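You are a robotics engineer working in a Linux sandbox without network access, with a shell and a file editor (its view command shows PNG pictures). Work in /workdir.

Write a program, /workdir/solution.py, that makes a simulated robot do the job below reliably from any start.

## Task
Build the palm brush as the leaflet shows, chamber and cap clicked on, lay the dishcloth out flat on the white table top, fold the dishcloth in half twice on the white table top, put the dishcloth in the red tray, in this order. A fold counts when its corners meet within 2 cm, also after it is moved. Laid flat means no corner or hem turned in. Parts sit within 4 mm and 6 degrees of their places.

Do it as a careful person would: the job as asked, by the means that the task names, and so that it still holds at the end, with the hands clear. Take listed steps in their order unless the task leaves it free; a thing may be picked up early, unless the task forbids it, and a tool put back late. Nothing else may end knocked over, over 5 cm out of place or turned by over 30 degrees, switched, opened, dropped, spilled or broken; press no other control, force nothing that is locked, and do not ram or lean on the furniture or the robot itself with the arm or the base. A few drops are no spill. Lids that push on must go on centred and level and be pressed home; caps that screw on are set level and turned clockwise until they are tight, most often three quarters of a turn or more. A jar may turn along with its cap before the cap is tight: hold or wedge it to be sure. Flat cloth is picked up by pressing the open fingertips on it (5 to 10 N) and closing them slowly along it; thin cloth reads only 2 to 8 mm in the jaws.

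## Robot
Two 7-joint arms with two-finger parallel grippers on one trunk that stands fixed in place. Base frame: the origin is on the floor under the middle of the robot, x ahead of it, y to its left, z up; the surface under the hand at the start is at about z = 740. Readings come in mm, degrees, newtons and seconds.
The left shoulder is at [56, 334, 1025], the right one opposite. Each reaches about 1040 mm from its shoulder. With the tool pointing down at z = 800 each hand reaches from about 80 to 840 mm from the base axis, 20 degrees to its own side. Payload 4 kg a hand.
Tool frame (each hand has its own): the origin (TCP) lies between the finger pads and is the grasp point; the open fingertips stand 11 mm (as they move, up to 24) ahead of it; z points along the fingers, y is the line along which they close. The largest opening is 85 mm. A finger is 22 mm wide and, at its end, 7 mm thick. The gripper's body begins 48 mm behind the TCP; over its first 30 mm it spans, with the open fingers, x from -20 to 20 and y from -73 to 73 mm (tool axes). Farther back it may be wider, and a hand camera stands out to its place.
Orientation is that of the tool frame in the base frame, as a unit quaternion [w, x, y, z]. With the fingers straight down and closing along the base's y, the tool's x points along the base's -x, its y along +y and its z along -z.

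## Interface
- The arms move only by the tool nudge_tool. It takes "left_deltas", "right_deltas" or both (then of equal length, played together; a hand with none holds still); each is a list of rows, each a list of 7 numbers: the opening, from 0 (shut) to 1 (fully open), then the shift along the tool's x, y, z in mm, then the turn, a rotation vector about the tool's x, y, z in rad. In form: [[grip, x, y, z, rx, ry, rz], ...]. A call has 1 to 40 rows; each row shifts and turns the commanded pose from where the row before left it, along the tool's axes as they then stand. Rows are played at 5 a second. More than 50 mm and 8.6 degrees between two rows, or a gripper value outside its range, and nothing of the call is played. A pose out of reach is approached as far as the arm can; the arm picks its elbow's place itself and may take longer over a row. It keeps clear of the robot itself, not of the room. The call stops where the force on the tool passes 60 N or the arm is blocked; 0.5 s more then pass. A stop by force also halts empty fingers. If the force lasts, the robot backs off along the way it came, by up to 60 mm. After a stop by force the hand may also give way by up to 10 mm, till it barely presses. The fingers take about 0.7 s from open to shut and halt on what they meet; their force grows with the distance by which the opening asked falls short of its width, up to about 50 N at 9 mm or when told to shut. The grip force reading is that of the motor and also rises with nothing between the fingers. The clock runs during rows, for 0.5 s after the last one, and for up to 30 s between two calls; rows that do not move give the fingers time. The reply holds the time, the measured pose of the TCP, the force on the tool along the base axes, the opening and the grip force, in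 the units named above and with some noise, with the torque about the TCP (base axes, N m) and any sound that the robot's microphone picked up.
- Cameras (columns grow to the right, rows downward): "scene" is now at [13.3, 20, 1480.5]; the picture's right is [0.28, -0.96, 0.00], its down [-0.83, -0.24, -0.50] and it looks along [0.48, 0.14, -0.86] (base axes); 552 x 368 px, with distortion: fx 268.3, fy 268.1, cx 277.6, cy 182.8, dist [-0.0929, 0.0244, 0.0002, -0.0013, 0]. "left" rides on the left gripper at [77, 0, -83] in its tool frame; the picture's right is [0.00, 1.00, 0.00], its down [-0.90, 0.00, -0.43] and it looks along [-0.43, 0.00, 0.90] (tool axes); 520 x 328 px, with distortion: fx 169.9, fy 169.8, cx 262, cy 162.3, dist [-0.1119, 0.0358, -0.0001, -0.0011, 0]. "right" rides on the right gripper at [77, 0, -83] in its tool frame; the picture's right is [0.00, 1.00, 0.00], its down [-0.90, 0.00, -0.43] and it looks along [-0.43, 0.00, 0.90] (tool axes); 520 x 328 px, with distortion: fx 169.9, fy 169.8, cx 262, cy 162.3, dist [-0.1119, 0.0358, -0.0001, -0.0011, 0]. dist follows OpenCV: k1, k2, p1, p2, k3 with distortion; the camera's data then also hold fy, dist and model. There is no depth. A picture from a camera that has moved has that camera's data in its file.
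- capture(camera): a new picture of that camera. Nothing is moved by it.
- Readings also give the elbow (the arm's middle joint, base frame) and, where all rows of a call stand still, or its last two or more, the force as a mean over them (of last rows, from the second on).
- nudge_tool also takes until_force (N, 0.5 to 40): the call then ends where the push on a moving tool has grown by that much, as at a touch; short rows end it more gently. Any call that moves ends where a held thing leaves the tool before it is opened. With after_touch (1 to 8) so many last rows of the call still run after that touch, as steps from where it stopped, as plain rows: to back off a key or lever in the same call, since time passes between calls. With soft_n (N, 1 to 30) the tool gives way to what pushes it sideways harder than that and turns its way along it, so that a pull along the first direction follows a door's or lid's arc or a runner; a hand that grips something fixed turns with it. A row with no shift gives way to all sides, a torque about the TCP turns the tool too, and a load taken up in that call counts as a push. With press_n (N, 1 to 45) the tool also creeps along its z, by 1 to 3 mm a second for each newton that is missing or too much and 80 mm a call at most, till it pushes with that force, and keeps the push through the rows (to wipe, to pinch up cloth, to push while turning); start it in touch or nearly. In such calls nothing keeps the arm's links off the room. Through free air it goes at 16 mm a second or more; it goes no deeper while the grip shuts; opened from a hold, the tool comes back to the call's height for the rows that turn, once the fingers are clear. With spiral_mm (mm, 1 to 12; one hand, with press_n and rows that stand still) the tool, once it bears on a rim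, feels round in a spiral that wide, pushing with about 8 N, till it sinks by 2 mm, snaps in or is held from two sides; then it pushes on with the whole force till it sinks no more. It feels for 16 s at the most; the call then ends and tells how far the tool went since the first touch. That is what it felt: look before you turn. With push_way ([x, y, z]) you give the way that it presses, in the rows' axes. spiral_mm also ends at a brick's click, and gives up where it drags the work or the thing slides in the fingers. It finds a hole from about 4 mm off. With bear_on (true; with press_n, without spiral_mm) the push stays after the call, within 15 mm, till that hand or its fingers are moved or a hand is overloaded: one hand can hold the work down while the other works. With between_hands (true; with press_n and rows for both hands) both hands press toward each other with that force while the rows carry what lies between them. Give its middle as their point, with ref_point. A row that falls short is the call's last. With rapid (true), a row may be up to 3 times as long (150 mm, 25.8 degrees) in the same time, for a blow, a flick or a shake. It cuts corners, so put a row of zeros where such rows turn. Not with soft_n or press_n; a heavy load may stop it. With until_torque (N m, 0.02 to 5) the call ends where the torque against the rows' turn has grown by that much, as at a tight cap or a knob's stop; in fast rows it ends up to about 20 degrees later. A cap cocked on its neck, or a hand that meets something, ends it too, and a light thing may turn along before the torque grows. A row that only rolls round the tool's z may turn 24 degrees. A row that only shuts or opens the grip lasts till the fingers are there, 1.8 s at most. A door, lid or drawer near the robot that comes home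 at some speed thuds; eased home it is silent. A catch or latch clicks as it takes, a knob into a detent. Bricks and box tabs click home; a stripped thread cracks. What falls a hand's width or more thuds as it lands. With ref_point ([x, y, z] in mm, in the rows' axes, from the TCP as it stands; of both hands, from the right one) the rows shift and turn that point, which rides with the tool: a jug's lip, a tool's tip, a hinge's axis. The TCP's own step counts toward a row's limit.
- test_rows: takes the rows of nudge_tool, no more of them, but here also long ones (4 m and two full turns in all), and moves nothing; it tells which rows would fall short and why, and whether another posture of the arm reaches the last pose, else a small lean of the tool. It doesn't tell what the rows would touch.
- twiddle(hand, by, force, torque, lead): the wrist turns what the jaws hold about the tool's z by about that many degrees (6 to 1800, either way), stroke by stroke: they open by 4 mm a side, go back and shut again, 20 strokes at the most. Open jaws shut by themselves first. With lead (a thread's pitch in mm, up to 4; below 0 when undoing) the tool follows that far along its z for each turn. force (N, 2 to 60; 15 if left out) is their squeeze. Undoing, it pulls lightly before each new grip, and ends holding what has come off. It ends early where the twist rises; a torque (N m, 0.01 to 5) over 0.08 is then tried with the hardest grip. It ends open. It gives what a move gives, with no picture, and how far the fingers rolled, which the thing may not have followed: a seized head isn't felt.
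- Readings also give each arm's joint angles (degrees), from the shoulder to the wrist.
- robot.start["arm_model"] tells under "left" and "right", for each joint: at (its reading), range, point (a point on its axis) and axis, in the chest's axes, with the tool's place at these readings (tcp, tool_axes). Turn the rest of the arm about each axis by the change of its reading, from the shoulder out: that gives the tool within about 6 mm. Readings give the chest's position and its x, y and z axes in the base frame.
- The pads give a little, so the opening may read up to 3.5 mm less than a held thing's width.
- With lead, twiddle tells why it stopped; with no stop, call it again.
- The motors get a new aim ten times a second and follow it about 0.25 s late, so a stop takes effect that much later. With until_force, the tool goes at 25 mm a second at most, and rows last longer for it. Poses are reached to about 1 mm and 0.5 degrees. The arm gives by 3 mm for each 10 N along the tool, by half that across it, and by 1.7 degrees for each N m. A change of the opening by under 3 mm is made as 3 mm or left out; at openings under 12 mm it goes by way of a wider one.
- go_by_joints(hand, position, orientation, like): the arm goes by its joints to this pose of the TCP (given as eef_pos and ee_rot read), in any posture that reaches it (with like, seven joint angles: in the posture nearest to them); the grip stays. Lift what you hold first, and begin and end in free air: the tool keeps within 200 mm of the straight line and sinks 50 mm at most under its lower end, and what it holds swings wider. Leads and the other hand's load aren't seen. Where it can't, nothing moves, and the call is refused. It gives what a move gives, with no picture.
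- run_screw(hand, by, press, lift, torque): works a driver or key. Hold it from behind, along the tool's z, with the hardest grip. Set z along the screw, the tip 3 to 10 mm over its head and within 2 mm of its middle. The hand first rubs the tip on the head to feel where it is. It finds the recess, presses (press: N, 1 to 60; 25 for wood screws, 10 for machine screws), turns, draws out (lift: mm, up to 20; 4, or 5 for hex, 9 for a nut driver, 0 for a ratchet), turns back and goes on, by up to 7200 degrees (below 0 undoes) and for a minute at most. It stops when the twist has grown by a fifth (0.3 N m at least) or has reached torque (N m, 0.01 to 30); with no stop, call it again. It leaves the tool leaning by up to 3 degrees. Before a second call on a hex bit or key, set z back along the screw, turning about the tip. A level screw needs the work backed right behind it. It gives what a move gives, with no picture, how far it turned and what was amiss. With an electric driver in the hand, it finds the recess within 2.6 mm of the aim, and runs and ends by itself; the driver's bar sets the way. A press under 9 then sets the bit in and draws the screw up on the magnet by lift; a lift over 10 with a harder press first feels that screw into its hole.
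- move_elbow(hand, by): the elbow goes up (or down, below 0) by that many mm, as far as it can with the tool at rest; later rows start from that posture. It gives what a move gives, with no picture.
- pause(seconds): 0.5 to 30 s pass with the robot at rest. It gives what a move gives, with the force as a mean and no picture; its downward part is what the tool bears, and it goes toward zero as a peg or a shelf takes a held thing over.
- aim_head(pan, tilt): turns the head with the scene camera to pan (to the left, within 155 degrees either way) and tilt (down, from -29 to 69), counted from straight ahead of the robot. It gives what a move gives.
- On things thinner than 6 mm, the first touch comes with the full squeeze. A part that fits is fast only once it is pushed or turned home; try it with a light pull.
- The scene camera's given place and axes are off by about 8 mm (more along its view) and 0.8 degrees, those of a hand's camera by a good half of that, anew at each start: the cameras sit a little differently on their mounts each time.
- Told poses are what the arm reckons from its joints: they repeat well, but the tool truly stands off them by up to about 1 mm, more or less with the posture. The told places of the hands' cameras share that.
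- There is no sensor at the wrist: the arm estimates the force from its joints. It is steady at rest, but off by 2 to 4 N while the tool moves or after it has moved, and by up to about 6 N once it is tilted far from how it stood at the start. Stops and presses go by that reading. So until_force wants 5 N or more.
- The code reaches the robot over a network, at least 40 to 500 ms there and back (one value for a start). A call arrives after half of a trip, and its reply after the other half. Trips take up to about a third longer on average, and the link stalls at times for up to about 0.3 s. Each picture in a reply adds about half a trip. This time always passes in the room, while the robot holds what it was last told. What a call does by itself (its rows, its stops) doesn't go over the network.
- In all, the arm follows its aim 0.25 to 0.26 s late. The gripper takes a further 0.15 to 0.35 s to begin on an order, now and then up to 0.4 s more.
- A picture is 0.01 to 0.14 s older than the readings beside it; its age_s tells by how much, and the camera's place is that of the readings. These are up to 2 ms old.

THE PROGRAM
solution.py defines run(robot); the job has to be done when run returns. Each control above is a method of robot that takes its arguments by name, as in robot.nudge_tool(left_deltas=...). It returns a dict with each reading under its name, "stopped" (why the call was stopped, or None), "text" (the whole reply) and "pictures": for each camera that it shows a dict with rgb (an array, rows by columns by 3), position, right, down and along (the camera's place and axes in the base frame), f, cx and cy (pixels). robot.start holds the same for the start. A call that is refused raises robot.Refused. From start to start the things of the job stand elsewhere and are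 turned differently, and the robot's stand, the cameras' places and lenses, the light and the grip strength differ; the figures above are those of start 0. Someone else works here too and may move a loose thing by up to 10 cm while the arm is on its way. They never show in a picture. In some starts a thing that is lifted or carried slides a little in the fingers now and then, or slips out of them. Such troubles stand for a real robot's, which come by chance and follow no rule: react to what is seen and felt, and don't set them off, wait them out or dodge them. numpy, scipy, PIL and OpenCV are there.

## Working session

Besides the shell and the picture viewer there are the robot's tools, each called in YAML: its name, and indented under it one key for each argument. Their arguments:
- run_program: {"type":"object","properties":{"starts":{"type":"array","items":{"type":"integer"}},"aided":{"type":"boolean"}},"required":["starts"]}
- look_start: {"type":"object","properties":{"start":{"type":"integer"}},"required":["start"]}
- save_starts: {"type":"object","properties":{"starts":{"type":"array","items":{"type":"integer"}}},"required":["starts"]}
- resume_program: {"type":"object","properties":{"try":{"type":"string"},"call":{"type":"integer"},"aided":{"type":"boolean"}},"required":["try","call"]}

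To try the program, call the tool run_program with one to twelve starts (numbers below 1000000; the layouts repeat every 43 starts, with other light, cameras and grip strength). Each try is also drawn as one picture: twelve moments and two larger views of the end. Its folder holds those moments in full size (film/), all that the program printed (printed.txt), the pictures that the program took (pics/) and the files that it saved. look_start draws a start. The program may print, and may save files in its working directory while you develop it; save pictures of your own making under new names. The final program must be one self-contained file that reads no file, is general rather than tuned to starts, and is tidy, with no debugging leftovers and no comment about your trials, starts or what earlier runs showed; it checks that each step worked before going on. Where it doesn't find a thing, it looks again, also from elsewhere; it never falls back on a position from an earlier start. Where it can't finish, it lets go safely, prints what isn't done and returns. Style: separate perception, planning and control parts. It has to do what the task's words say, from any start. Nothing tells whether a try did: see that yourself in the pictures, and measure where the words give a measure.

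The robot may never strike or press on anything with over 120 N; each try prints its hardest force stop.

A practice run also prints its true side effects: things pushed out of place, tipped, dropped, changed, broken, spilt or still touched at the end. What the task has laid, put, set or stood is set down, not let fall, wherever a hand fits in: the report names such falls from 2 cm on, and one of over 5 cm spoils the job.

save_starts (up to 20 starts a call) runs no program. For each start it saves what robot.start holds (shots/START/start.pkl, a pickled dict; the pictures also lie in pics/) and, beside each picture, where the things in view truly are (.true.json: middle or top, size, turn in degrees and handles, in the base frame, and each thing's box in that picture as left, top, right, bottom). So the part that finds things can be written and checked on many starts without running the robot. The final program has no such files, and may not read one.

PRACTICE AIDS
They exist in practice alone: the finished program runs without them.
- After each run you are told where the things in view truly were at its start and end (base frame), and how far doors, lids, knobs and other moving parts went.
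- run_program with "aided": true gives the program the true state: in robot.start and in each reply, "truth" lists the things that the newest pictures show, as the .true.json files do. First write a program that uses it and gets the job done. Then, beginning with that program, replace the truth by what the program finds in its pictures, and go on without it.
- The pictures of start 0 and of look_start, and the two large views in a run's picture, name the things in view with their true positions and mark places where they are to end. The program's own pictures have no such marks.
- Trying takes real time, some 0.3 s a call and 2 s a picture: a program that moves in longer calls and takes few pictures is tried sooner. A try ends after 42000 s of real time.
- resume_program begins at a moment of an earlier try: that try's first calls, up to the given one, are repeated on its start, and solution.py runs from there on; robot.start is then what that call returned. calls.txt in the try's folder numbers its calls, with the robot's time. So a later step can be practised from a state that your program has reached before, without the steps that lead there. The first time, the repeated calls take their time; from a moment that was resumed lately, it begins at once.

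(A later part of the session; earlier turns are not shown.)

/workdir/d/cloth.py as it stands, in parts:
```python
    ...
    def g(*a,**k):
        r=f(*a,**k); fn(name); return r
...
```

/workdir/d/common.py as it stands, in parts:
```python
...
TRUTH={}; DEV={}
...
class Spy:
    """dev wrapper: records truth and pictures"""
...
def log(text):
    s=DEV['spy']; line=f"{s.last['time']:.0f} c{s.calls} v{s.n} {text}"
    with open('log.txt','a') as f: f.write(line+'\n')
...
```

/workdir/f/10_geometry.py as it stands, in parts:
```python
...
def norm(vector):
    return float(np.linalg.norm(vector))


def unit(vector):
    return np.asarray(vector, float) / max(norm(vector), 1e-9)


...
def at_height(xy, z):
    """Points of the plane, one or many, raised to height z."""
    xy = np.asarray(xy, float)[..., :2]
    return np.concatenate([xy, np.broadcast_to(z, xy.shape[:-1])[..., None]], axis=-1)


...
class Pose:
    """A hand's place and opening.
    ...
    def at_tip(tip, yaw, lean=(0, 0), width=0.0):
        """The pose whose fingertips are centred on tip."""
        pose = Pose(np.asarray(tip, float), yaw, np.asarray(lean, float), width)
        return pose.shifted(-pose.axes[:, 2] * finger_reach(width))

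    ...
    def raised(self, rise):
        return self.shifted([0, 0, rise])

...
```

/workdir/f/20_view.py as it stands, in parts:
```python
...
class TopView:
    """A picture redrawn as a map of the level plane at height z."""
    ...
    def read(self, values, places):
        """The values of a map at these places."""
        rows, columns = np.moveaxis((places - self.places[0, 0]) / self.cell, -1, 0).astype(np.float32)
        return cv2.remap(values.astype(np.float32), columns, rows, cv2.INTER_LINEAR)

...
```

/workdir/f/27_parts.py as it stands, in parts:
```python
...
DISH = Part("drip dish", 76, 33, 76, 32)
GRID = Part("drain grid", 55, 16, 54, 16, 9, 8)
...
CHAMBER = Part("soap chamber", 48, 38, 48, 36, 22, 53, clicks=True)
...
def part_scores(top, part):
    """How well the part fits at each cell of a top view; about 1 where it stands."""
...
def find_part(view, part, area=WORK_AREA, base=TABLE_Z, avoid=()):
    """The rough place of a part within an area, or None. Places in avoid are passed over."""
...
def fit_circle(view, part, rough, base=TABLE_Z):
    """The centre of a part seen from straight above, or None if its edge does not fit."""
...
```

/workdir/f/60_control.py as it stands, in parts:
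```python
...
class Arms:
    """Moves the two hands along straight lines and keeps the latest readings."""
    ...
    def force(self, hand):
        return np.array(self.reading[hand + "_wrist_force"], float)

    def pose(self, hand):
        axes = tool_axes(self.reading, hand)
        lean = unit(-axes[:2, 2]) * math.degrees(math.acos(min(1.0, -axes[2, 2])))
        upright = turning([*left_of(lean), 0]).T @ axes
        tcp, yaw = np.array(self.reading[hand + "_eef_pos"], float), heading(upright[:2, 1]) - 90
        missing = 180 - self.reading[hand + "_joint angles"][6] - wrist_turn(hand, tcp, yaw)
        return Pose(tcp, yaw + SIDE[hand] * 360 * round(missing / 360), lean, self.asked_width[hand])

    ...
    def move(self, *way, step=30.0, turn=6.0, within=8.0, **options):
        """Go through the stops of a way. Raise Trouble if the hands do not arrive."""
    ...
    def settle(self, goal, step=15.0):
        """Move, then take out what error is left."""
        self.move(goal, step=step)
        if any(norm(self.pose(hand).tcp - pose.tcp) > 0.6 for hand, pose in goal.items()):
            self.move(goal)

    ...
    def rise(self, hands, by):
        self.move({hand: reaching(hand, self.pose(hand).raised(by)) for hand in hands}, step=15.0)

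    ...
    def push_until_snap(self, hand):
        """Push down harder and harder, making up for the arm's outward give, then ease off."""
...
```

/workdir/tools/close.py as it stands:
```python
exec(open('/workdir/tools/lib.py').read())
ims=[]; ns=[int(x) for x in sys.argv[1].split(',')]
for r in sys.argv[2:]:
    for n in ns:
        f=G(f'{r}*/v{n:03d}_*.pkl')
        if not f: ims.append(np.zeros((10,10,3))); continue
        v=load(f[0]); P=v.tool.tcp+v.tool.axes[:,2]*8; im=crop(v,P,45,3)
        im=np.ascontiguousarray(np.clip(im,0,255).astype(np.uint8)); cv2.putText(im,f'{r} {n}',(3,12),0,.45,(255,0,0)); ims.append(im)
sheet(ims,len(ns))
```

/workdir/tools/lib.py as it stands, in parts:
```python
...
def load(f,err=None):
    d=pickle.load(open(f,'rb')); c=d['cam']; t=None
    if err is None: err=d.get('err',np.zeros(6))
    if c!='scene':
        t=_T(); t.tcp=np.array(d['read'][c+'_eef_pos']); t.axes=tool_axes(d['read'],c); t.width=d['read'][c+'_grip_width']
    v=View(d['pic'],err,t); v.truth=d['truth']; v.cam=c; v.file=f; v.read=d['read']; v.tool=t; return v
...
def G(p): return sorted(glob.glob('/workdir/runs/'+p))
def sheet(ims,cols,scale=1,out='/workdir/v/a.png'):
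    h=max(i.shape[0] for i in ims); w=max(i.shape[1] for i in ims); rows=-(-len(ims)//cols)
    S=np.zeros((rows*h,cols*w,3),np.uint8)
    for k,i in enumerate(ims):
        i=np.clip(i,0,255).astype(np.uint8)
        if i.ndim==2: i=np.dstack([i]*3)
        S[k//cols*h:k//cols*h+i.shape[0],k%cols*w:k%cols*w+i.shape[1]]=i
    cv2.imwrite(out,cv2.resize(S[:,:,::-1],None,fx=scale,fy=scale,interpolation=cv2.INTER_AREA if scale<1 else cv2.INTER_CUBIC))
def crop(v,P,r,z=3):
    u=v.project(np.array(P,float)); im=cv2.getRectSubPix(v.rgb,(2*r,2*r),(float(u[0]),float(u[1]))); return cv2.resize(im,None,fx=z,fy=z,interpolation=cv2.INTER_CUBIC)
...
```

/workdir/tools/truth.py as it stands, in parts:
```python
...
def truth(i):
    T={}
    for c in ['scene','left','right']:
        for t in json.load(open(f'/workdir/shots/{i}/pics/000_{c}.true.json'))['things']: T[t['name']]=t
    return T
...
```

View /workdir/v/a.png

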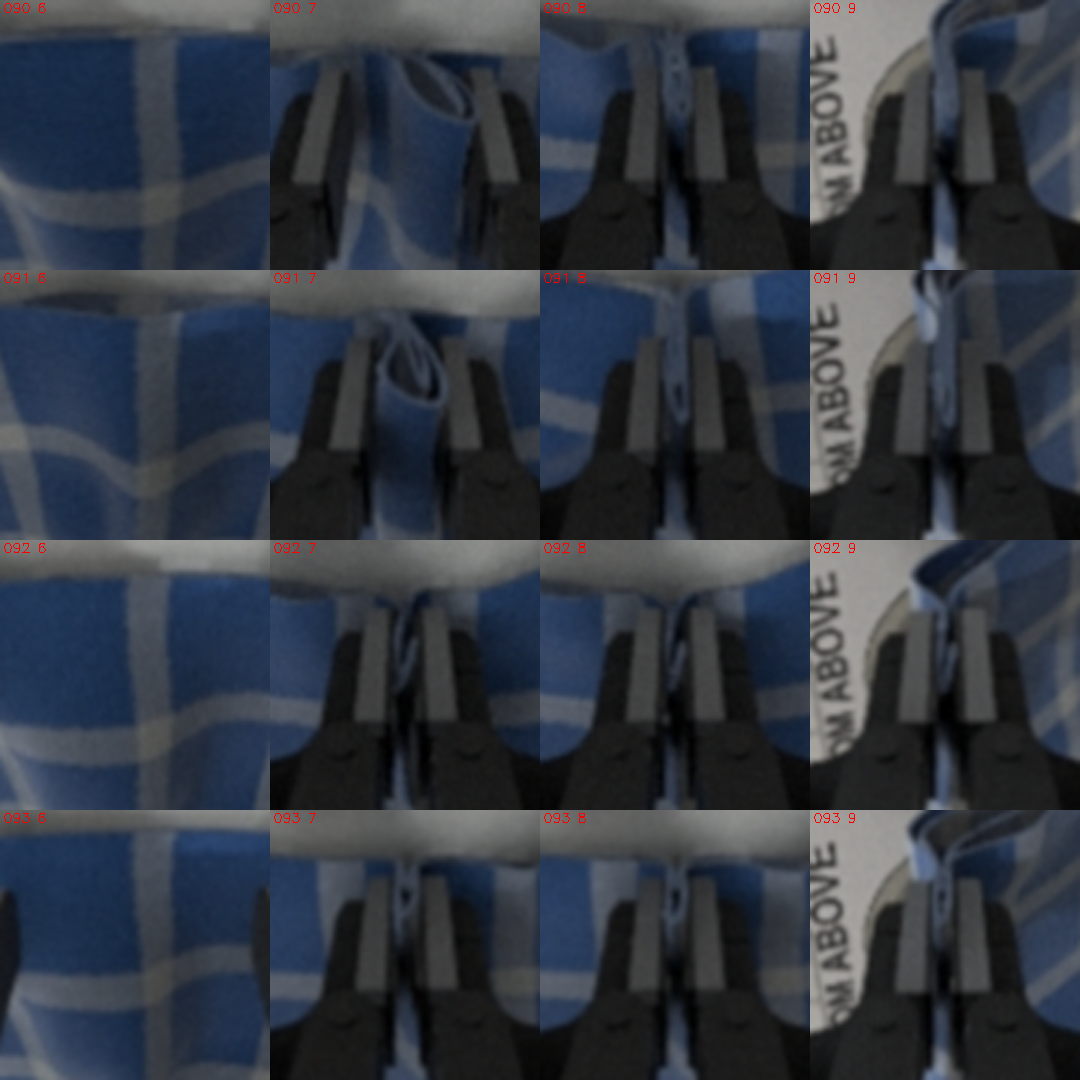

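```bash
cd /workdir
tools/lg 070_start29 "" 14; tools/lg 070_start26 "cap|push|!" 12; cat f/27_parts.py
```

```text
== 070_start29
79 c40 v15   set down 0.5 high
84 c44 v16 fit the drain grid: the drain grid is not where it was seen
86 c46 v17 fit the drain grid: the drain grid is not where it was seen
102 c54 v21 fit the drain grid: the drain grid is not where it was seen
116 c62 v25 fit the drain grid: the drain grid is not where it was seen
133 c70 v29 fit the drain grid: the drain grid is not where it was seen
133 c70 v29 Giving up: could not fit the drain grid. Not done: build the palm brush; lay the dishcloth flat, fold it twice and put it in the tray.
== 070_start26
163 c88 v23   push 8 [712.5 -60.9 832.5] [-2.6 -2.3  8.1]
165 c89 v23   ! ['heard: snap']
165 c89 v23   push 18 [712.7 -61.  831.2] [-4.7 -2.7 17.7]
207 c115 v27   push 8 [715.3 -61.3 846.4] [-1.6 -1.7  8. ]
209 c116 v27   push 18 [714.9 -61.7 845.5] [-3.8 -3.5 18.4]
211 c117 v27   push 27 [715.1 -61.6 845.6] [-4.2 -3.6 27.2]
214 c118 v27   push 36 [715.5 -61.3 845.4] [-4.6 -4.5 35.8]
216 c119 v27   ! ['stopped in row 7 (right hand): the arm was blocked (hand on something outside); the commanded pose is now the measured one']
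216 c119 v27   push 45 [716.8 -60.8 846.7] [ 1.  -0.1  4.1]
223 c124 v28 fit the push cap: the push cap did not click
253 c144 v30   push 8 [716.  -61.3 846.4] [-0.6 -1.2  7.5]
255 c145 v30   push 18 [715.9 -61.5 845.4] [-3.  -3.  17.7]
@dataclass(frozen=True)
class Part:
    """A round part of the brush. Heights count from the table."""

    name: str
    diameter: float
    height: float
    edge_diameter: float  # of the circle that shows best from above
    edge_height: float
    grip_height: float = 0.0  # of the fingertips when they take it
    seat_height: float = 0.0  # of its underside in the finished brush
    clicks: bool = False

    def likeness(self, top):
        """How much each cell of a top view has this part's colour, from 0 to 1."""
        red, blue, light = top.red, top.blue, top.light
        if self is GRID:
            return (ramp(light, -0.4, -0.7) * ramp(np.abs(red + 0.04), 0.2, 0.1)
                    * ramp(blue, -0.02, 0.03) * ramp(blue, 0.25, 0.15))
        if self is HEAD:
            return ramp(red - blue, 0.25, 0.42) * ramp(red - blue, 1.05, 0.85) * ramp(blue, -0.08, -0.18)
        if self is CHAMBER:
            return ramp(red, -0.2, -0.45) * ramp(blue, 0.3, 0.18)
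        return ramp(red - blue, 0.6, 0.95) * ramp(blue, -0.2, -0.35)

    def outline_image(self, view):
        """An image that falls from inside to outside across the part's edge."""
        red, blue, light = np.moveaxis(view.tints, -1, 0)
        if self is DISH:
            return light
        if self is GRID:
            return np.minimum(blue - red, 0.13)
        return -red if self is CHAMBER else red - blue


DISH = Part("drip dish", 76, 33, 76, 32)
GRID = Part("drain grid", 55, 16, 54, 16, 9, 8)
HEAD = Part("bristle head", 54, 36, 54, 28, 18, 24)
CHAMBER = Part("soap chamber", 48, 38, 48, 36, 22, 53, clicks=True)
CAP = Part("push cap", 34, 20, 32, 17, 10, 85, clicks=True)
BRUSH = (DISH, GRID, HEAD, CHAMBER, CAP)


def part_scores(top, part):
    """How well the part fits at each cell of a top view; about 1 where it stands."""
    radius = part.diameter / 2
    plain = ramp(np.hypot(top.red, top.blue), 0.2, 0.1)
    if part is DISH:
        light = np.clip(top.light, -0.6, 0.3)
        rim = top.ring_mean(light * plain - 0.6 * (1 - plain), radius - 7, radius - 2)
        within = top.ring_mean(light, radius - 22, radius - 12)
        around = top.ring_mean(light, radius + 3, radius + 10)
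        return (rim - np.maximum(within, around)) / 0.25 * top.ring_mean(plain, 0, radius) ** 2
    like = part.likeness(top)
    bare = top.ring_mean(plain * ramp(top.light, -0.6, -0.35), radius + 12, radius + 26)
    fill = top.ring_mean(like, 12 if part is CHAMBER else 0, radius - 4)
    return (fill - top.ring_mean(like, radius + 8, radius + 20)) * ramp(bare, 0.0, 0.5)


def find_part(view, part, area=WORK_AREA, base=TABLE_Z, avoid=()):
    """The rough place of a part within an area, or None. Places in avoid are passed over."""
    low, high = np.array(area[0], float), np.array(area[1], float)
    height = part.height if part is DISH else 0.6 * part.height
    top = TopView(view, base + height, low - 60, high + 60, 2.5)
    scores = part_scores(top, part) * ((top.places >= low) & (top.places <= high)).all(axis=-1)
    for place in avoid:
        scores[np.linalg.norm(top.places - place, axis=-1) < 35] = 0
    nearer_first = scores - 0.003 * np.maximum(top.places[..., 0] - LEAFLET_FOOT, 0) * (high[0] - low[0] > 200)
    best = np.unravel_index(np.where(scores > 0.45, nearer_first, -1).argmax(), scores.shape)
    return top.places[best] if scores[best] > 0.45 else None


def fit_circle(view, part, rough, base=TABLE_Z):
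    """The centre of a part seen from straight above, or None if its edge does not fit."""
    image, z = part.outline_image(view), base + part.edge_height
    outward = np.array([toward(angle) for angle in range(0, 360, 5)])
    centre, radius = np.asarray(rough, float), part.edge_diameter / 2 + 1
    for reach in (6.0, 4.0, 3.0):
        pixels, contrast = find_edges(view, image, at_height(centre + outward * radius, z),
                                      at_height(outward, 0.0), reach)
        good = contrast > 0.25 * np.percentile(contrast, 70)
        if good.sum() < 40:
            return None
        points = view.on_plane(pixels[good], z)
        fit = least_squares(lambda c: np.linalg.norm(points - c[:2], axis=1) - c[2], [*centre, radius],
                            loss="cauchy", f_scale=0.5)
        centre, radius = fit.x[:2], fit.x[2]
    fit_circle.info = (radius - part.edge_diameter / 2, np.percentile(np.abs(fit.fun), 75), good.sum())
    if abs(radius - part.edge_diameter / 2) > 3.5 or np.percentile(np.abs(fit.fun), 70) > 1.0:
        return None
    return centre


def columns_of(place, radius, top):
    """Columns (x, y, top) that fill a circle."""
    rings = [place + toward(angle) * r for r in (radius, radius / 2) for angle in range(0, 360, 15)]
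    return at_height([place, *rings], top)


def away_from(columns, place, distance):
    return columns[np.linalg.norm(columns[:, :2] - place[:2], axis=1) >= distance]


def find_clutter(view):
    """Columns (x, y, top) for all the coloured things that the head's camera sees on the table."""
    top = TopView(view, TABLE_Z + 20, (200, -700), (860, 640), 7.0)
    coloured = top.shape(cv2.MORPH_CLOSE, (np.hypot(top.red, top.blue) > 0.25) & top.seen, 25)
    cloth = (top.blue - top.red > 0.3) & (top.blue > 0.15)
    return at_height(top.places, np.where(cloth, TABLE_Z + 60, TRAY_RIM_Z))[coloured]
```

```bash
cd /workdir; python - <<'E'
exec(open('tools/lib.py').read())
ims=[]
for f in G('070_start29/v01[5679]_*')+G('070_start29/v021*'):
    v=load(f); t=v.truth; d=np.array(t['drip dish']['centre']); g=np.array(t['drain grid']['centre'])
    base=748; r=find_part(v,GRID,(d[:2]-25,d[:2]+25),base)
    top=TopView(v,base+.6*16,d[:2]-85,d[:2]+85,2.5); sc=part_scores(top,GRID)
    print(f[-18:],d,g,r,sc.max().round(2), None if r is None else (fit_circle(v,GRID,r,base),getattr(fit_circle,'info',None)), fit_circle(v,GRID,g[:2],base))
    ims.append(crop(v,d,60 if v.cam!='scene' else 30,2 if v.cam!='scene' else 4))
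for f in G('070_start26/v02[78]_*'):
    v=load(f); ims.append(cv2.resize(v.rgb,None,fx=.73,fy=.73)[:,70:310])
    print({k:(x['centre'],x.get('size')) for k,x in v.truth.items() if 'leaf' in k or 'cap' in k or 'chamber' in k})
sheet(ims,4)
E
tools/lg 070_start26 "set down|snap|click|place" 24 | cut -c1-70; ls runs/070_start26/film
```

```text
rt29/v015_left.pkl [519.  78. 756.] [477. 143. 814.] None 0.65 None None
rt29/v016_left.pkl [519.  78. 756.] [519.  78. 756.] None 0.36 None [519.34  77.74]
rt29/v017_left.pkl [519.  78. 756.] [519.  78. 756.] None 0.37 None [519.38  77.92]
rt29/v019_left.pkl [519.  78. 756.] [519.  78. 756.] [511.5  75.5] 0.76 (array([517.16,  76.79]), (np.float64(0.20655467947938178), np.float64(0.4790263294882111), np.int64(72))) [517.1   76.78]
t29/v021_right.pkl [519.  78. 756.] [519.  78. 756.] None 0.0 None None
{'soap chamber': ([715.0, -61.0, 812.0], [48.0, 48.0, 38.0]), 'push cap': ([663.0, -121.0, 855.0], [34.0, 34.0, 20.0]), 'brush leaflet': ([892.0, -69.0, 873.0], [420.0, 193.0, 265.0])}
{'soap chamber': ([716.0, -61.0, 812.0], [48.0, 48.0, 38.0]), 'push cap': ([716.0, -61.0, 836.0], [34.0, 34.0, 20.0]), 'brush leaflet': ([892.0, -69.0, 873.0], [420.0, 193.0, 265.0])}
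== 070_start26
84 c41 v15   set down 2.5 high
88 c45 v16 The drain grid is in place.
118 c61 v19   set down 0.8 high
124 c65 v20 The bristle head is in place.
153 c82 v23   set down 1.5 high
165 c89 v23   ! ['heard: snap']
169 c93 v24 The soap chamber is in place.
198 c109 v27   set down 1.2 high
223 c124 v28 fit the push cap: the push cap did not click
244 c139 v30   set down -0.3 high
268 c153 v31 fit the push cap: the push cap did not click
290 c168 v33   set down -0.1 high
314 c183 v34 fit the push cap: the push cap did not click
335 c197 v36   set down 0.5 high
359 c212 v37 fit the push cap: the push cap did not click
380 c226 v39   set down 0.9 high
404 c240 v40 fit the push cap: the push cap did not click
00_0s.png
01_20s.png
02_44s.png
03_63s.png
04_85s.png
05_105s.png
06_136s.png
07_174s.png
08_204s.png
09_260s.png
10_339s.png
11_405s.png
```

View /workdir/v/a.png

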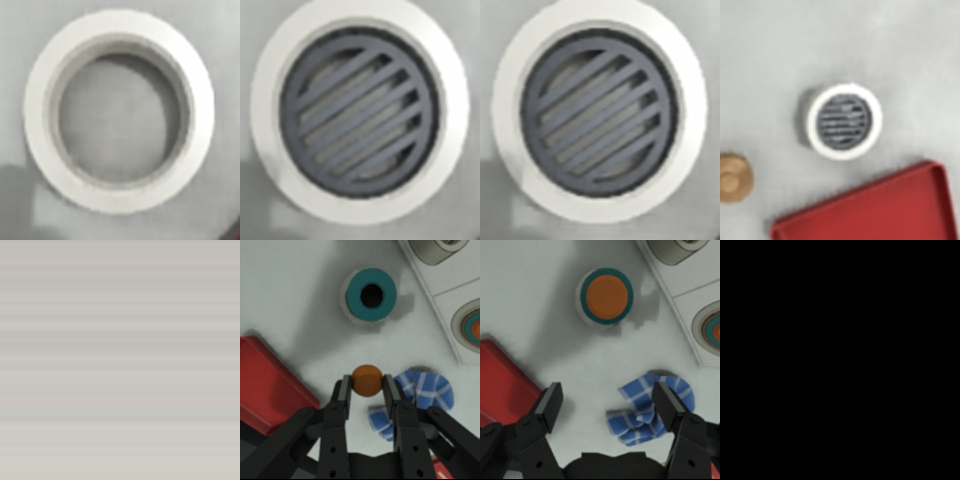

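```bash
cd /workdir; python - <<'E'
exec(open('tools/lib.py').read())
for f in G('070_start*/v01[3-7]_[lr]*')+G('061*/v01[3-7]_[lr]*'):
    v=load(f); t=v.truth
    if 'drain grid' not in t: continue
    g=np.array(t['drain grid']['centre'])
    if norm(g[:2]-v.position[:2])>20 or g[2]>760: continue
    top=TopView(v,g[2]+2,g[:2]-85,g[:2]+85,2.5); m=np.linalg.norm(top.places-g[:2],axis=-1)<23
    print(f[14:-4].replace('_start','/'),int(g[2]),'%.2f'%part_scores(top,GRID).max(),'L',np.percentile(top.light[m],[20,50,80]),'r %.2f b %.2f'%(np.median(top.red[m]),np.median(top.blue[m])))
E
grep -h -B0 -A1 "snap" runs/070_start*/log.txt runs/06[12]*/log.txt | grep push | awk '{printf "%s ", $5}'; echo; grep -n "" runs/070_start26/log.txt | sed -n 8,30p | grep -E "45|36" | cut -c1-120 | head -8; grep -E "^11[3-9] " runs/070_start26/calls.txt
```

```text
070/24/v016_left 748 0.77 L [-1.3  -0.94 -0.63] r -0.03 b 0.05
070/25/v014_left 748 0.97 L [-1.13 -0.91 -0.71] r -0.04 b 0.07
070/25/v017_left 748 0.97 L [-1.18 -0.91 -0.72] r -0.04 b 0.06
070/26/v014_left 748 0.72 L [-1.02 -0.74 -0.52] r -0.03 b 0.05
070/26/v016_left 756 0.76 L [-1.11 -0.82 -0.6 ] r -0.03 b 0.04
070/27/v014_left 748 0.78 L [-1.67 -0.93 -0.53] r -0.04 b 0.06
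070/27/v016_left 756 0.85 L [-1.7  -1.05 -0.66] r -0.03 b 0.05
070/29/v014_left 748 0.87 L [-2.07 -1.05 -0.6 ] r -0.04 b 0.06
070/29/v016_left 756 0.36 L [-0.62 -0.48 -0.39] r -0.02 b 0.04
070/29/v017_left 756 0.38 L [-0.62 -0.48 -0.4 ] r -0.02 b 0.04
070/31/v014_left 748 0.72 L [-1.96 -0.98 -0.49] r -0.04 b 0.07
070/31/v016_left 748 0.75 L [-1.81 -0.94 -0.49] r -0.04 b 0.06
070/7/v014_left 748 0.77 L [-1.76 -0.96 -0.54] r -0.03 b 0.06
070/7/v016_left 756 0.87 L [-1.66 -1.06 -0.64] r -0.03 b 0.07
070/8/v014_left 748 0.88 L [-1.61 -0.99 -0.6 ] r -0.04 b 0.07
070/8/v016_left 756 0.71 L [-1.13 -0.8  -0.56] r -0.02 b 0.05
061/5/v016_left 748 0.74 L [-1.33 -0.86 -0.51] r -0.03 b 0.06
061/9/v016_left 748 0.76 L [-1.89 -0.94 -0.51] r -0.04 b 0.07
36 18 27 18 18 18 18 18 27 27 18 27 18 38 20 38 27 18 27 27 36 27 
13:209 c116 v27   push 18 [714.9 -61.7 845.5] [-3.8 -3.5 18.4]
14:211 c117 v27   push 27 [715.1 -61.6 845.6] [-4.2 -3.6 27.2]
15:214 c118 v27   push 36 [715.5 -61.3 845.4] [-4.6 -4.5 35.8]
17:216 c119 v27   push 45 [716.8 -60.8 846.7] [ 1.  -0.1  4.1]
21:255 c145 v30   push 18 [715.9 -61.5 845.4] [-3.  -3.  17.7]
22:257 c146 v30   push 27 [716.  -61.5 845.5] [-2.3 -2.9 27.6]
23:260 c147 v30   push 36 [716.2 -61.3 845.4] [-3.6 -3.  36.1]
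25:262 c148 v30   push 45 [717.6 -61.4 846.9] [-1.2 -0.9  3.3]
113 203.9 s nudge_tool
114 204.9 s nudge_tool
115 207.1 s nudge_tool
116 209.2 s nudge_tool
117 211.4 s nudge_tool
118 213.6 s nudge_tool
119 216.3 s nudge_tool
```

```bash
cd /workdir; cat > d/t5.py <<'E'
def run(robot):
    A=Arms(Spy(robot)); A.asked_width['right']=6.0; h='right'
    log(f"lean {A.pose(h).lean} yaw {A.pose(h).yaw} j {A.reading['right_joint angles']}")
    for i in range(9):
        A.move({h:A.pose(h).raised(-1.5)},step=1.0)
        log(f"{A.pose(h).tip} {A.force(h)} snaps {A.snaps} {A.reading['stopped']} cap {TRUTH.get('push cap',{}).get('centre')}")
        if A.snaps or A.reading['stopped']: break
    A.rise([h],40)
E
./mk t5
```

```text
(no output)
```

resume_program:
  try: "070_start26"
  call: 118
  aided: true

```text
start 26: the program ran to its end; ended at 222 s after 6 calls; force stops 0; side effects: none; picture: runs/094_start26/film.png
truly, at the start (base frame, mm): drip dish middle [713.0, -61.0, 756.0], turned 73.0 degrees; drain grid middle [721.0, 154.0, 748.0], turned -48.0 degrees; bristle head middle [586.0, 106.0, 758.0], turned 47.0 degrees; soap chamber middle [686.0, 34.0, 759.0], turned 94.0 degrees; push cap middle [579.0, -6.0, 750.0], turned -152.0 degrees; dishcloth middle [640.0, -312.0, 758.0], its own corners [[597.0, -284.0, 741.0], [600.0, -374.0, 741.0], [710.0, -378.0, 741.0], [631.0, -215.0, 741.0]], 32% lying open; white table top top [660.0, 100.0, 740.0], turned 90.0 degrees; set tray top [408.0, -65.0, 744.0], turned -95.0 degrees; red tray middle [408.0, -65.0, 754.0], turned -95.0 degrees; rose soap middle [420.0, 265.0, 749.0], turned -95.0 degrees; sandal soap middle [505.0, 265.0, 749.0], turned -81.0 degrees; sampler box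 right side middle [472.0, 364.0, 741.0], turned to -0.0 degrees (shut 90.0, open 0.0); sampler box right front ear middle [382.0, 364.0, 741.0], turned to -0.0 degrees (shut 90.0, open 0.0); sampler box right back ear middle [561.0, 364.0, 741.0], turned to 0.0 degrees (shut 90.0, open 0.0)
truly, at the end (base frame, mm): drip dish middle [714.0, -61.0, 756.0], turned 73.0 degrees; drain grid middle [714.0, -59.0, 756.0], turned -76.0 degrees; bristle head middle [717.0, -60.0, 782.0], turned 30.0 degrees; soap chamber middle [717.0, -60.0, 812.0], turned 102.0 degrees; push cap middle [717.0, -60.0, 836.0], turned -161.0 degrees; dishcloth middle [640.0, -312.0, 758.0], its own corners [[597.0, -284.0, 741.0], [600.0, -374.0, 741.0], [710.0, -378.0, 741.0], [631.0, -215.0, 741.0]], 32% lying open; white table top top [660.0, 100.0, 740.0], turned 90.0 degrees; set tray top [408.0, -65.0, 744.0], turned -95.0 degrees; brush leaflet middle [892.0, -69.0, 873.0], turned -89.0 degrees; sampler box left front ear middle [382.0, 576.0, 741.0], turned to -0.0 degrees (shut 90.0, open 0.0); lemon soap middle [380.0, 675.0, 749.0], turned -102.0 degrees; neem soap middle [465.0, 675.0, 749.0], turned -88.0 degrees; sampler box left side middle [472.0, 576.0, 741.0], turned to -0.0 degrees (shut 90.0, open 0.0); sampler box front wall middle [383.0, 470.0, 741.0], turned to -0.0 degrees (shut 90.0, open 0.0); sampler box wall top middle [355.0, 470.0, 741.0], turned to -0.0 degrees (shut 90.0, open 0.0); sampler box inner wall middle [327.0, 470.0, 741.0], turned to -0.0 degrees (shut 90.0, open 0.0)
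truly, parts that move: sampler box right side turns from 90 (shut) to 0 (open) degrees: -0 at the start, -0 to -0 on the way, -0 at the end; sampler box right front ear turns from 90 (shut) to 0 (open) degrees: -0 at the start, -0 to -0 on the way, -0 at the end; sampler box right back ear turns from 90 (shut) to 0 (open) degrees: 0 at the start, 0 to 0 on the way, 0 at the end; sampler box left front ear turns from 90 (shut) to 0 (open) degrees: -0 at the start, -0 to -0 on the way, -0 at the end; sampler box left side turns from 90 (shut) to 0 (open) degrees: -0 at the start, -0 to -0 on the way, -0 at the end; sampler box front wall turns from 90 (shut) to 0 (open) degrees: -0 at the start, -0 to -0 on the way, -0 at the end; sampler box wall top turns from 90 (shut) to 0 (open) degrees: -0 at the start, -0 to -0 on the way, -0 at the end; sampler box inner wall turns from 90 (shut) to 0 (open) degrees: -0 at the start, -0 to -0 on the way, -0 at the end
```

```bash
cd /workdir; tools/lg 094
```

```text
== 094_start26
214 c0 v0 lean [-3.8 -3.7] yaw -127.74188462108 j [16.7, 62.8, -16.8, 36.5, 13.5, 77.1, 25.8]
215 c1 v0 [715.6 -61.2 845.6] [-5.4 -4.5 36.8] snaps 0 None cap [717.0, -60.0, 836.0]
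216 c2 v0 [715.7 -61.1 845.6] [-5.5 -4.1 39.1] snaps 0 None cap [717.0, -60.0, 836.0]
217 c3 v0 [715.8 -61.  845.6] [-5.7 -4.2 40. ] snaps 0 None cap [717.0, -60.0, 836.0]
218 c4 v0 [716.  -60.9 845.6] [-6.9 -4.6 42.5] snaps 0 None cap [717.0, -60.0, 836.0]
220 c5 v0   ! ['stopped in row 2 (right hand): the arm was blocked (hand on something outside); the commanded pose is now the measured one']
220 c5 v0 [717.6 -60.6 847.2] [ 0.1 -0.7  1.4] snaps 0 stopped in row 2 (right hand): the arm was blocked (hand on something outside); the commanded pose is now the measu
```

```bash
cd /workdir; cat > d/t5.py <<'E'
def run(robot):
    A=Arms(Spy(robot)); A.asked_width['right']=6.0; h='right'
    p=A.pose(h); A.rise([h],25); top=np.array([717.,-60,846]); u=unit(p.lean)
    for lean,sh in ((norm(p.lean),6),(norm(p.lean),10),(14,7),(24,7)):
        q=Pose.at_tip(top-at_height(u*sh,-0.2*lean),p.yaw,u*lean,6.0)
        A.move({h:q.raised(20)}); A.settle({h:q.raised(5)}); log(f"lean {lean:.0f} shift {sh} j {A.reading['right_joint angles']}")
        A.push_until_snap(h); A.rise([h],20); log(f"cap {TRUTH['push cap']['centre']} dish {TRUTH['drip dish']['centre']}")
        if A.snaps: break
E
./mk t5
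```

```text
(no output)
```

resume_program:
  try: "070_start26"
  call: 114
  aided: true

```text
start 26: the program ran to its end; ended at 219 s after 9 calls; force stops 0; side effects: none; picture: runs/095_start26/film.png
truly, at the start (base frame, mm): drip dish middle [713.0, -61.0, 756.0], turned 73.0 degrees; drain grid middle [721.0, 154.0, 748.0], turned -48.0 degrees; bristle head middle [586.0, 106.0, 758.0], turned 47.0 degrees; soap chamber middle [686.0, 34.0, 759.0], turned 94.0 degrees; push cap middle [579.0, -6.0, 750.0], turned -152.0 degrees; dishcloth middle [640.0, -312.0, 758.0], its own corners [[597.0, -284.0, 741.0], [600.0, -374.0, 741.0], [710.0, -378.0, 741.0], [631.0, -215.0, 741.0]], 32% lying open; white table top top [660.0, 100.0, 740.0], turned 90.0 degrees; set tray top [408.0, -65.0, 744.0], turned -95.0 degrees; red tray middle [408.0, -65.0, 754.0], turned -95.0 degrees; rose soap middle [420.0, 265.0, 749.0], turned -95.0 degrees; sandal soap middle [505.0, 265.0, 749.0], turned -81.0 degrees; sampler box right side middle [472.0, 364.0, 741.0], turned to -0.0 degrees (shut 90.0, open 0.0); sampler box right front ear middle [382.0, 364.0, 741.0], turned to -0.0 degrees (shut 90.0, open 0.0); sampler box right back ear middle [561.0, 364.0, 741.0], turned to 0.0 degrees (shut 90.0, open 0.0)
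truly, at the end (base frame, mm): drip dish middle [713.0, -61.0, 756.0], turned 73.0 degrees; drain grid middle [714.0, -59.0, 756.0], turned -76.0 degrees; bristle head middle [716.0, -61.0, 782.0], turned 30.0 degrees; soap chamber middle [716.0, -61.0, 812.0], turned 102.0 degrees; push cap middle [716.0, -61.0, 835.0], turned -161.0 degrees; dishcloth middle [640.0, -312.0, 758.0], its own corners [[597.0, -284.0, 741.0], [600.0, -374.0, 741.0], [710.0, -378.0, 741.0], [631.0, -215.0, 741.0]], 32% lying open; white table top top [660.0, 100.0, 740.0], turned 90.0 degrees; set tray top [408.0, -65.0, 744.0], turned -95.0 degrees; brush leaflet middle [892.0, -69.0, 873.0], turned -89.0 degrees; sampler box left front ear middle [382.0, 576.0, 741.0], turned to -0.0 degrees (shut 90.0, open 0.0); lemon soap middle [380.0, 675.0, 749.0], turned -102.0 degrees; neem soap middle [465.0, 675.0, 749.0], turned -88.0 degrees; sampler box left side middle [472.0, 576.0, 741.0], turned to -0.0 degrees (shut 90.0, open 0.0); sampler box front wall middle [383.0, 470.0, 741.0], turned to -0.0 degrees (shut 90.0, open 0.0); sampler box wall top middle [355.0, 470.0, 741.0], turned to -0.0 degrees (shut 90.0, open 0.0); sampler box inner wall middle [327.0, 470.0, 741.0], turned to -0.0 degrees (shut 90.0, open 0.0)
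truly, parts that move: sampler box right side turns from 90 (shut) to 0 (open) degrees: -0 at the start, -0 to -0 on the way, -0 at the end; sampler box right front ear turns from 90 (shut) to 0 (open) degrees: -0 at the start, -0 to -0 on the way, -0 at the end; sampler box right back ear turns from 90 (shut) to 0 (open) degrees: 0 at the start, 0 to 0 on the way, 0 at the end; sampler box left front ear turns from 90 (shut) to 0 (open) degrees: -0 at the start, -0 to -0 on the way, -0 at the end; sampler box left side turns from 90 (shut) to 0 (open) degrees: -0 at the start, -0 to -0 on the way, -0 at the end; sampler box front wall turns from 90 (shut) to 0 (open) degrees: -0 at the start, -0 to -0 on the way, -0 at the end; sampler box wall top turns from 90 (shut) to 0 (open) degrees: -0 at the start, -0 to -0 on the way, -0 at the end; sampler box inner wall turns from 90 (shut) to 0 (open) degrees: -0 at the start, -0 to -0 on the way, -0 at the end
```

```bash
cd /workdir; tools/lg 095 "lean|push (27|36|45)|snap|cap|!" | cut -c1-110
```

```text
== 095_start26
209 c4 v0 lean 4 shift 6 j [18.1, 66.6, -16.6, 26.6, 13.1, 84.6, 26.9]
216 c7 v0   ! ['heard: snap']
216 c7 v0   push 27 [720.2 -54.4 845.3] [-2.8 -2.  27. ]
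219 c9 v0 cap [716.0, -61.0, 835.0] dish [713.0, -61.0, 756.0]
```

```bash
cd /workdir
python - <<'E'
exec(open('tools/lib.py').read())
for f in G('070_start*/v0[123]*_[lr]*'):
    v=load(f); t=v.truth
    if 'soap chamber' not in t or 'drip dish' not in t: continue
    c=np.array(t['soap chamber']['centre']); d=np.array(t['drip dish']['centre'])
    if norm(c[:2]-v.position[:2])>20 or abs(c[2]-812)>2 or v.tool.width<80 or 'start26' in f and 'v03' in f: continue
    a=fit_circle(v,CHAMBER,c[:2]+1,740+53); b=fit_circle(v,DISH,c[:2],740); i=fit_circle.info
    print(f[18:-4],'cam z %.0f off %.0f'%(v.position[2],norm(c[:2]-v.position[:2])),'true',(c-d)[:2],'seen',None if a is None or b is None else a-b,np.round(i,1))
E
```

```text
start24/v028_right cam z 946 off 3 true [ 0. -2.] seen [ 0.07 -0.66] [ 0.7  0.3 43. ]
start24/v032_right cam z 961 off 2 true [-2. -1.] seen [-1.01 -0.31] [ 0.7  0.5 47. ]
start25/v027_left cam z 947 off 2 true [ 0. -2.] seen [ 0.06 -1.81] [ 1.2  0.3 43. ]
start25/v031_left cam z 960 off 1 true [-1. -3.] seen [-0.4  -2.35] [ 0.6  0.4 46. ]
start26/v024_right cam z 940 off 6 true [2. 0.] seen None [-0.   0.1 72. ]
start26/v028_right cam z 952 off 6 true [2. 0.] seen None [-0.4  0.1 72. ]
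start27/v024_left cam z 941 off 7 true [2. 0.] seen None [ 0.1  0.1 72. ]
start27/v029_left cam z 954 off 6 true [3. 0.] seen [2.63 0.03] [ 0.4  0.4 43. ]
start31/v026_left cam z 944 off 1 true [ 2. -1.] seen None [ 0.3  0.1 72. ]
start31/v030_left cam z 958 off 1 true [ 2. -1.] seen [ 1.81 -0.82] [ 0.5  0.3 45. ]
start7/v024_right cam z 936 off 1 true [-1.  0.] seen [-2.06 -1.02] [-0.4  0.8 49. ]
start7/v028_right cam z 950 off 2 true [-1. -1.] seen None [-0.3  0.1 72. ]
start8/v024_left cam z 933 off 7 true [-1.  0.] seen None [ 0.1  1.2 58. ]
start8/v028_left cam z 946 off 6 true [0. 1.] seen None [ 0.   0.1 72. ]
```

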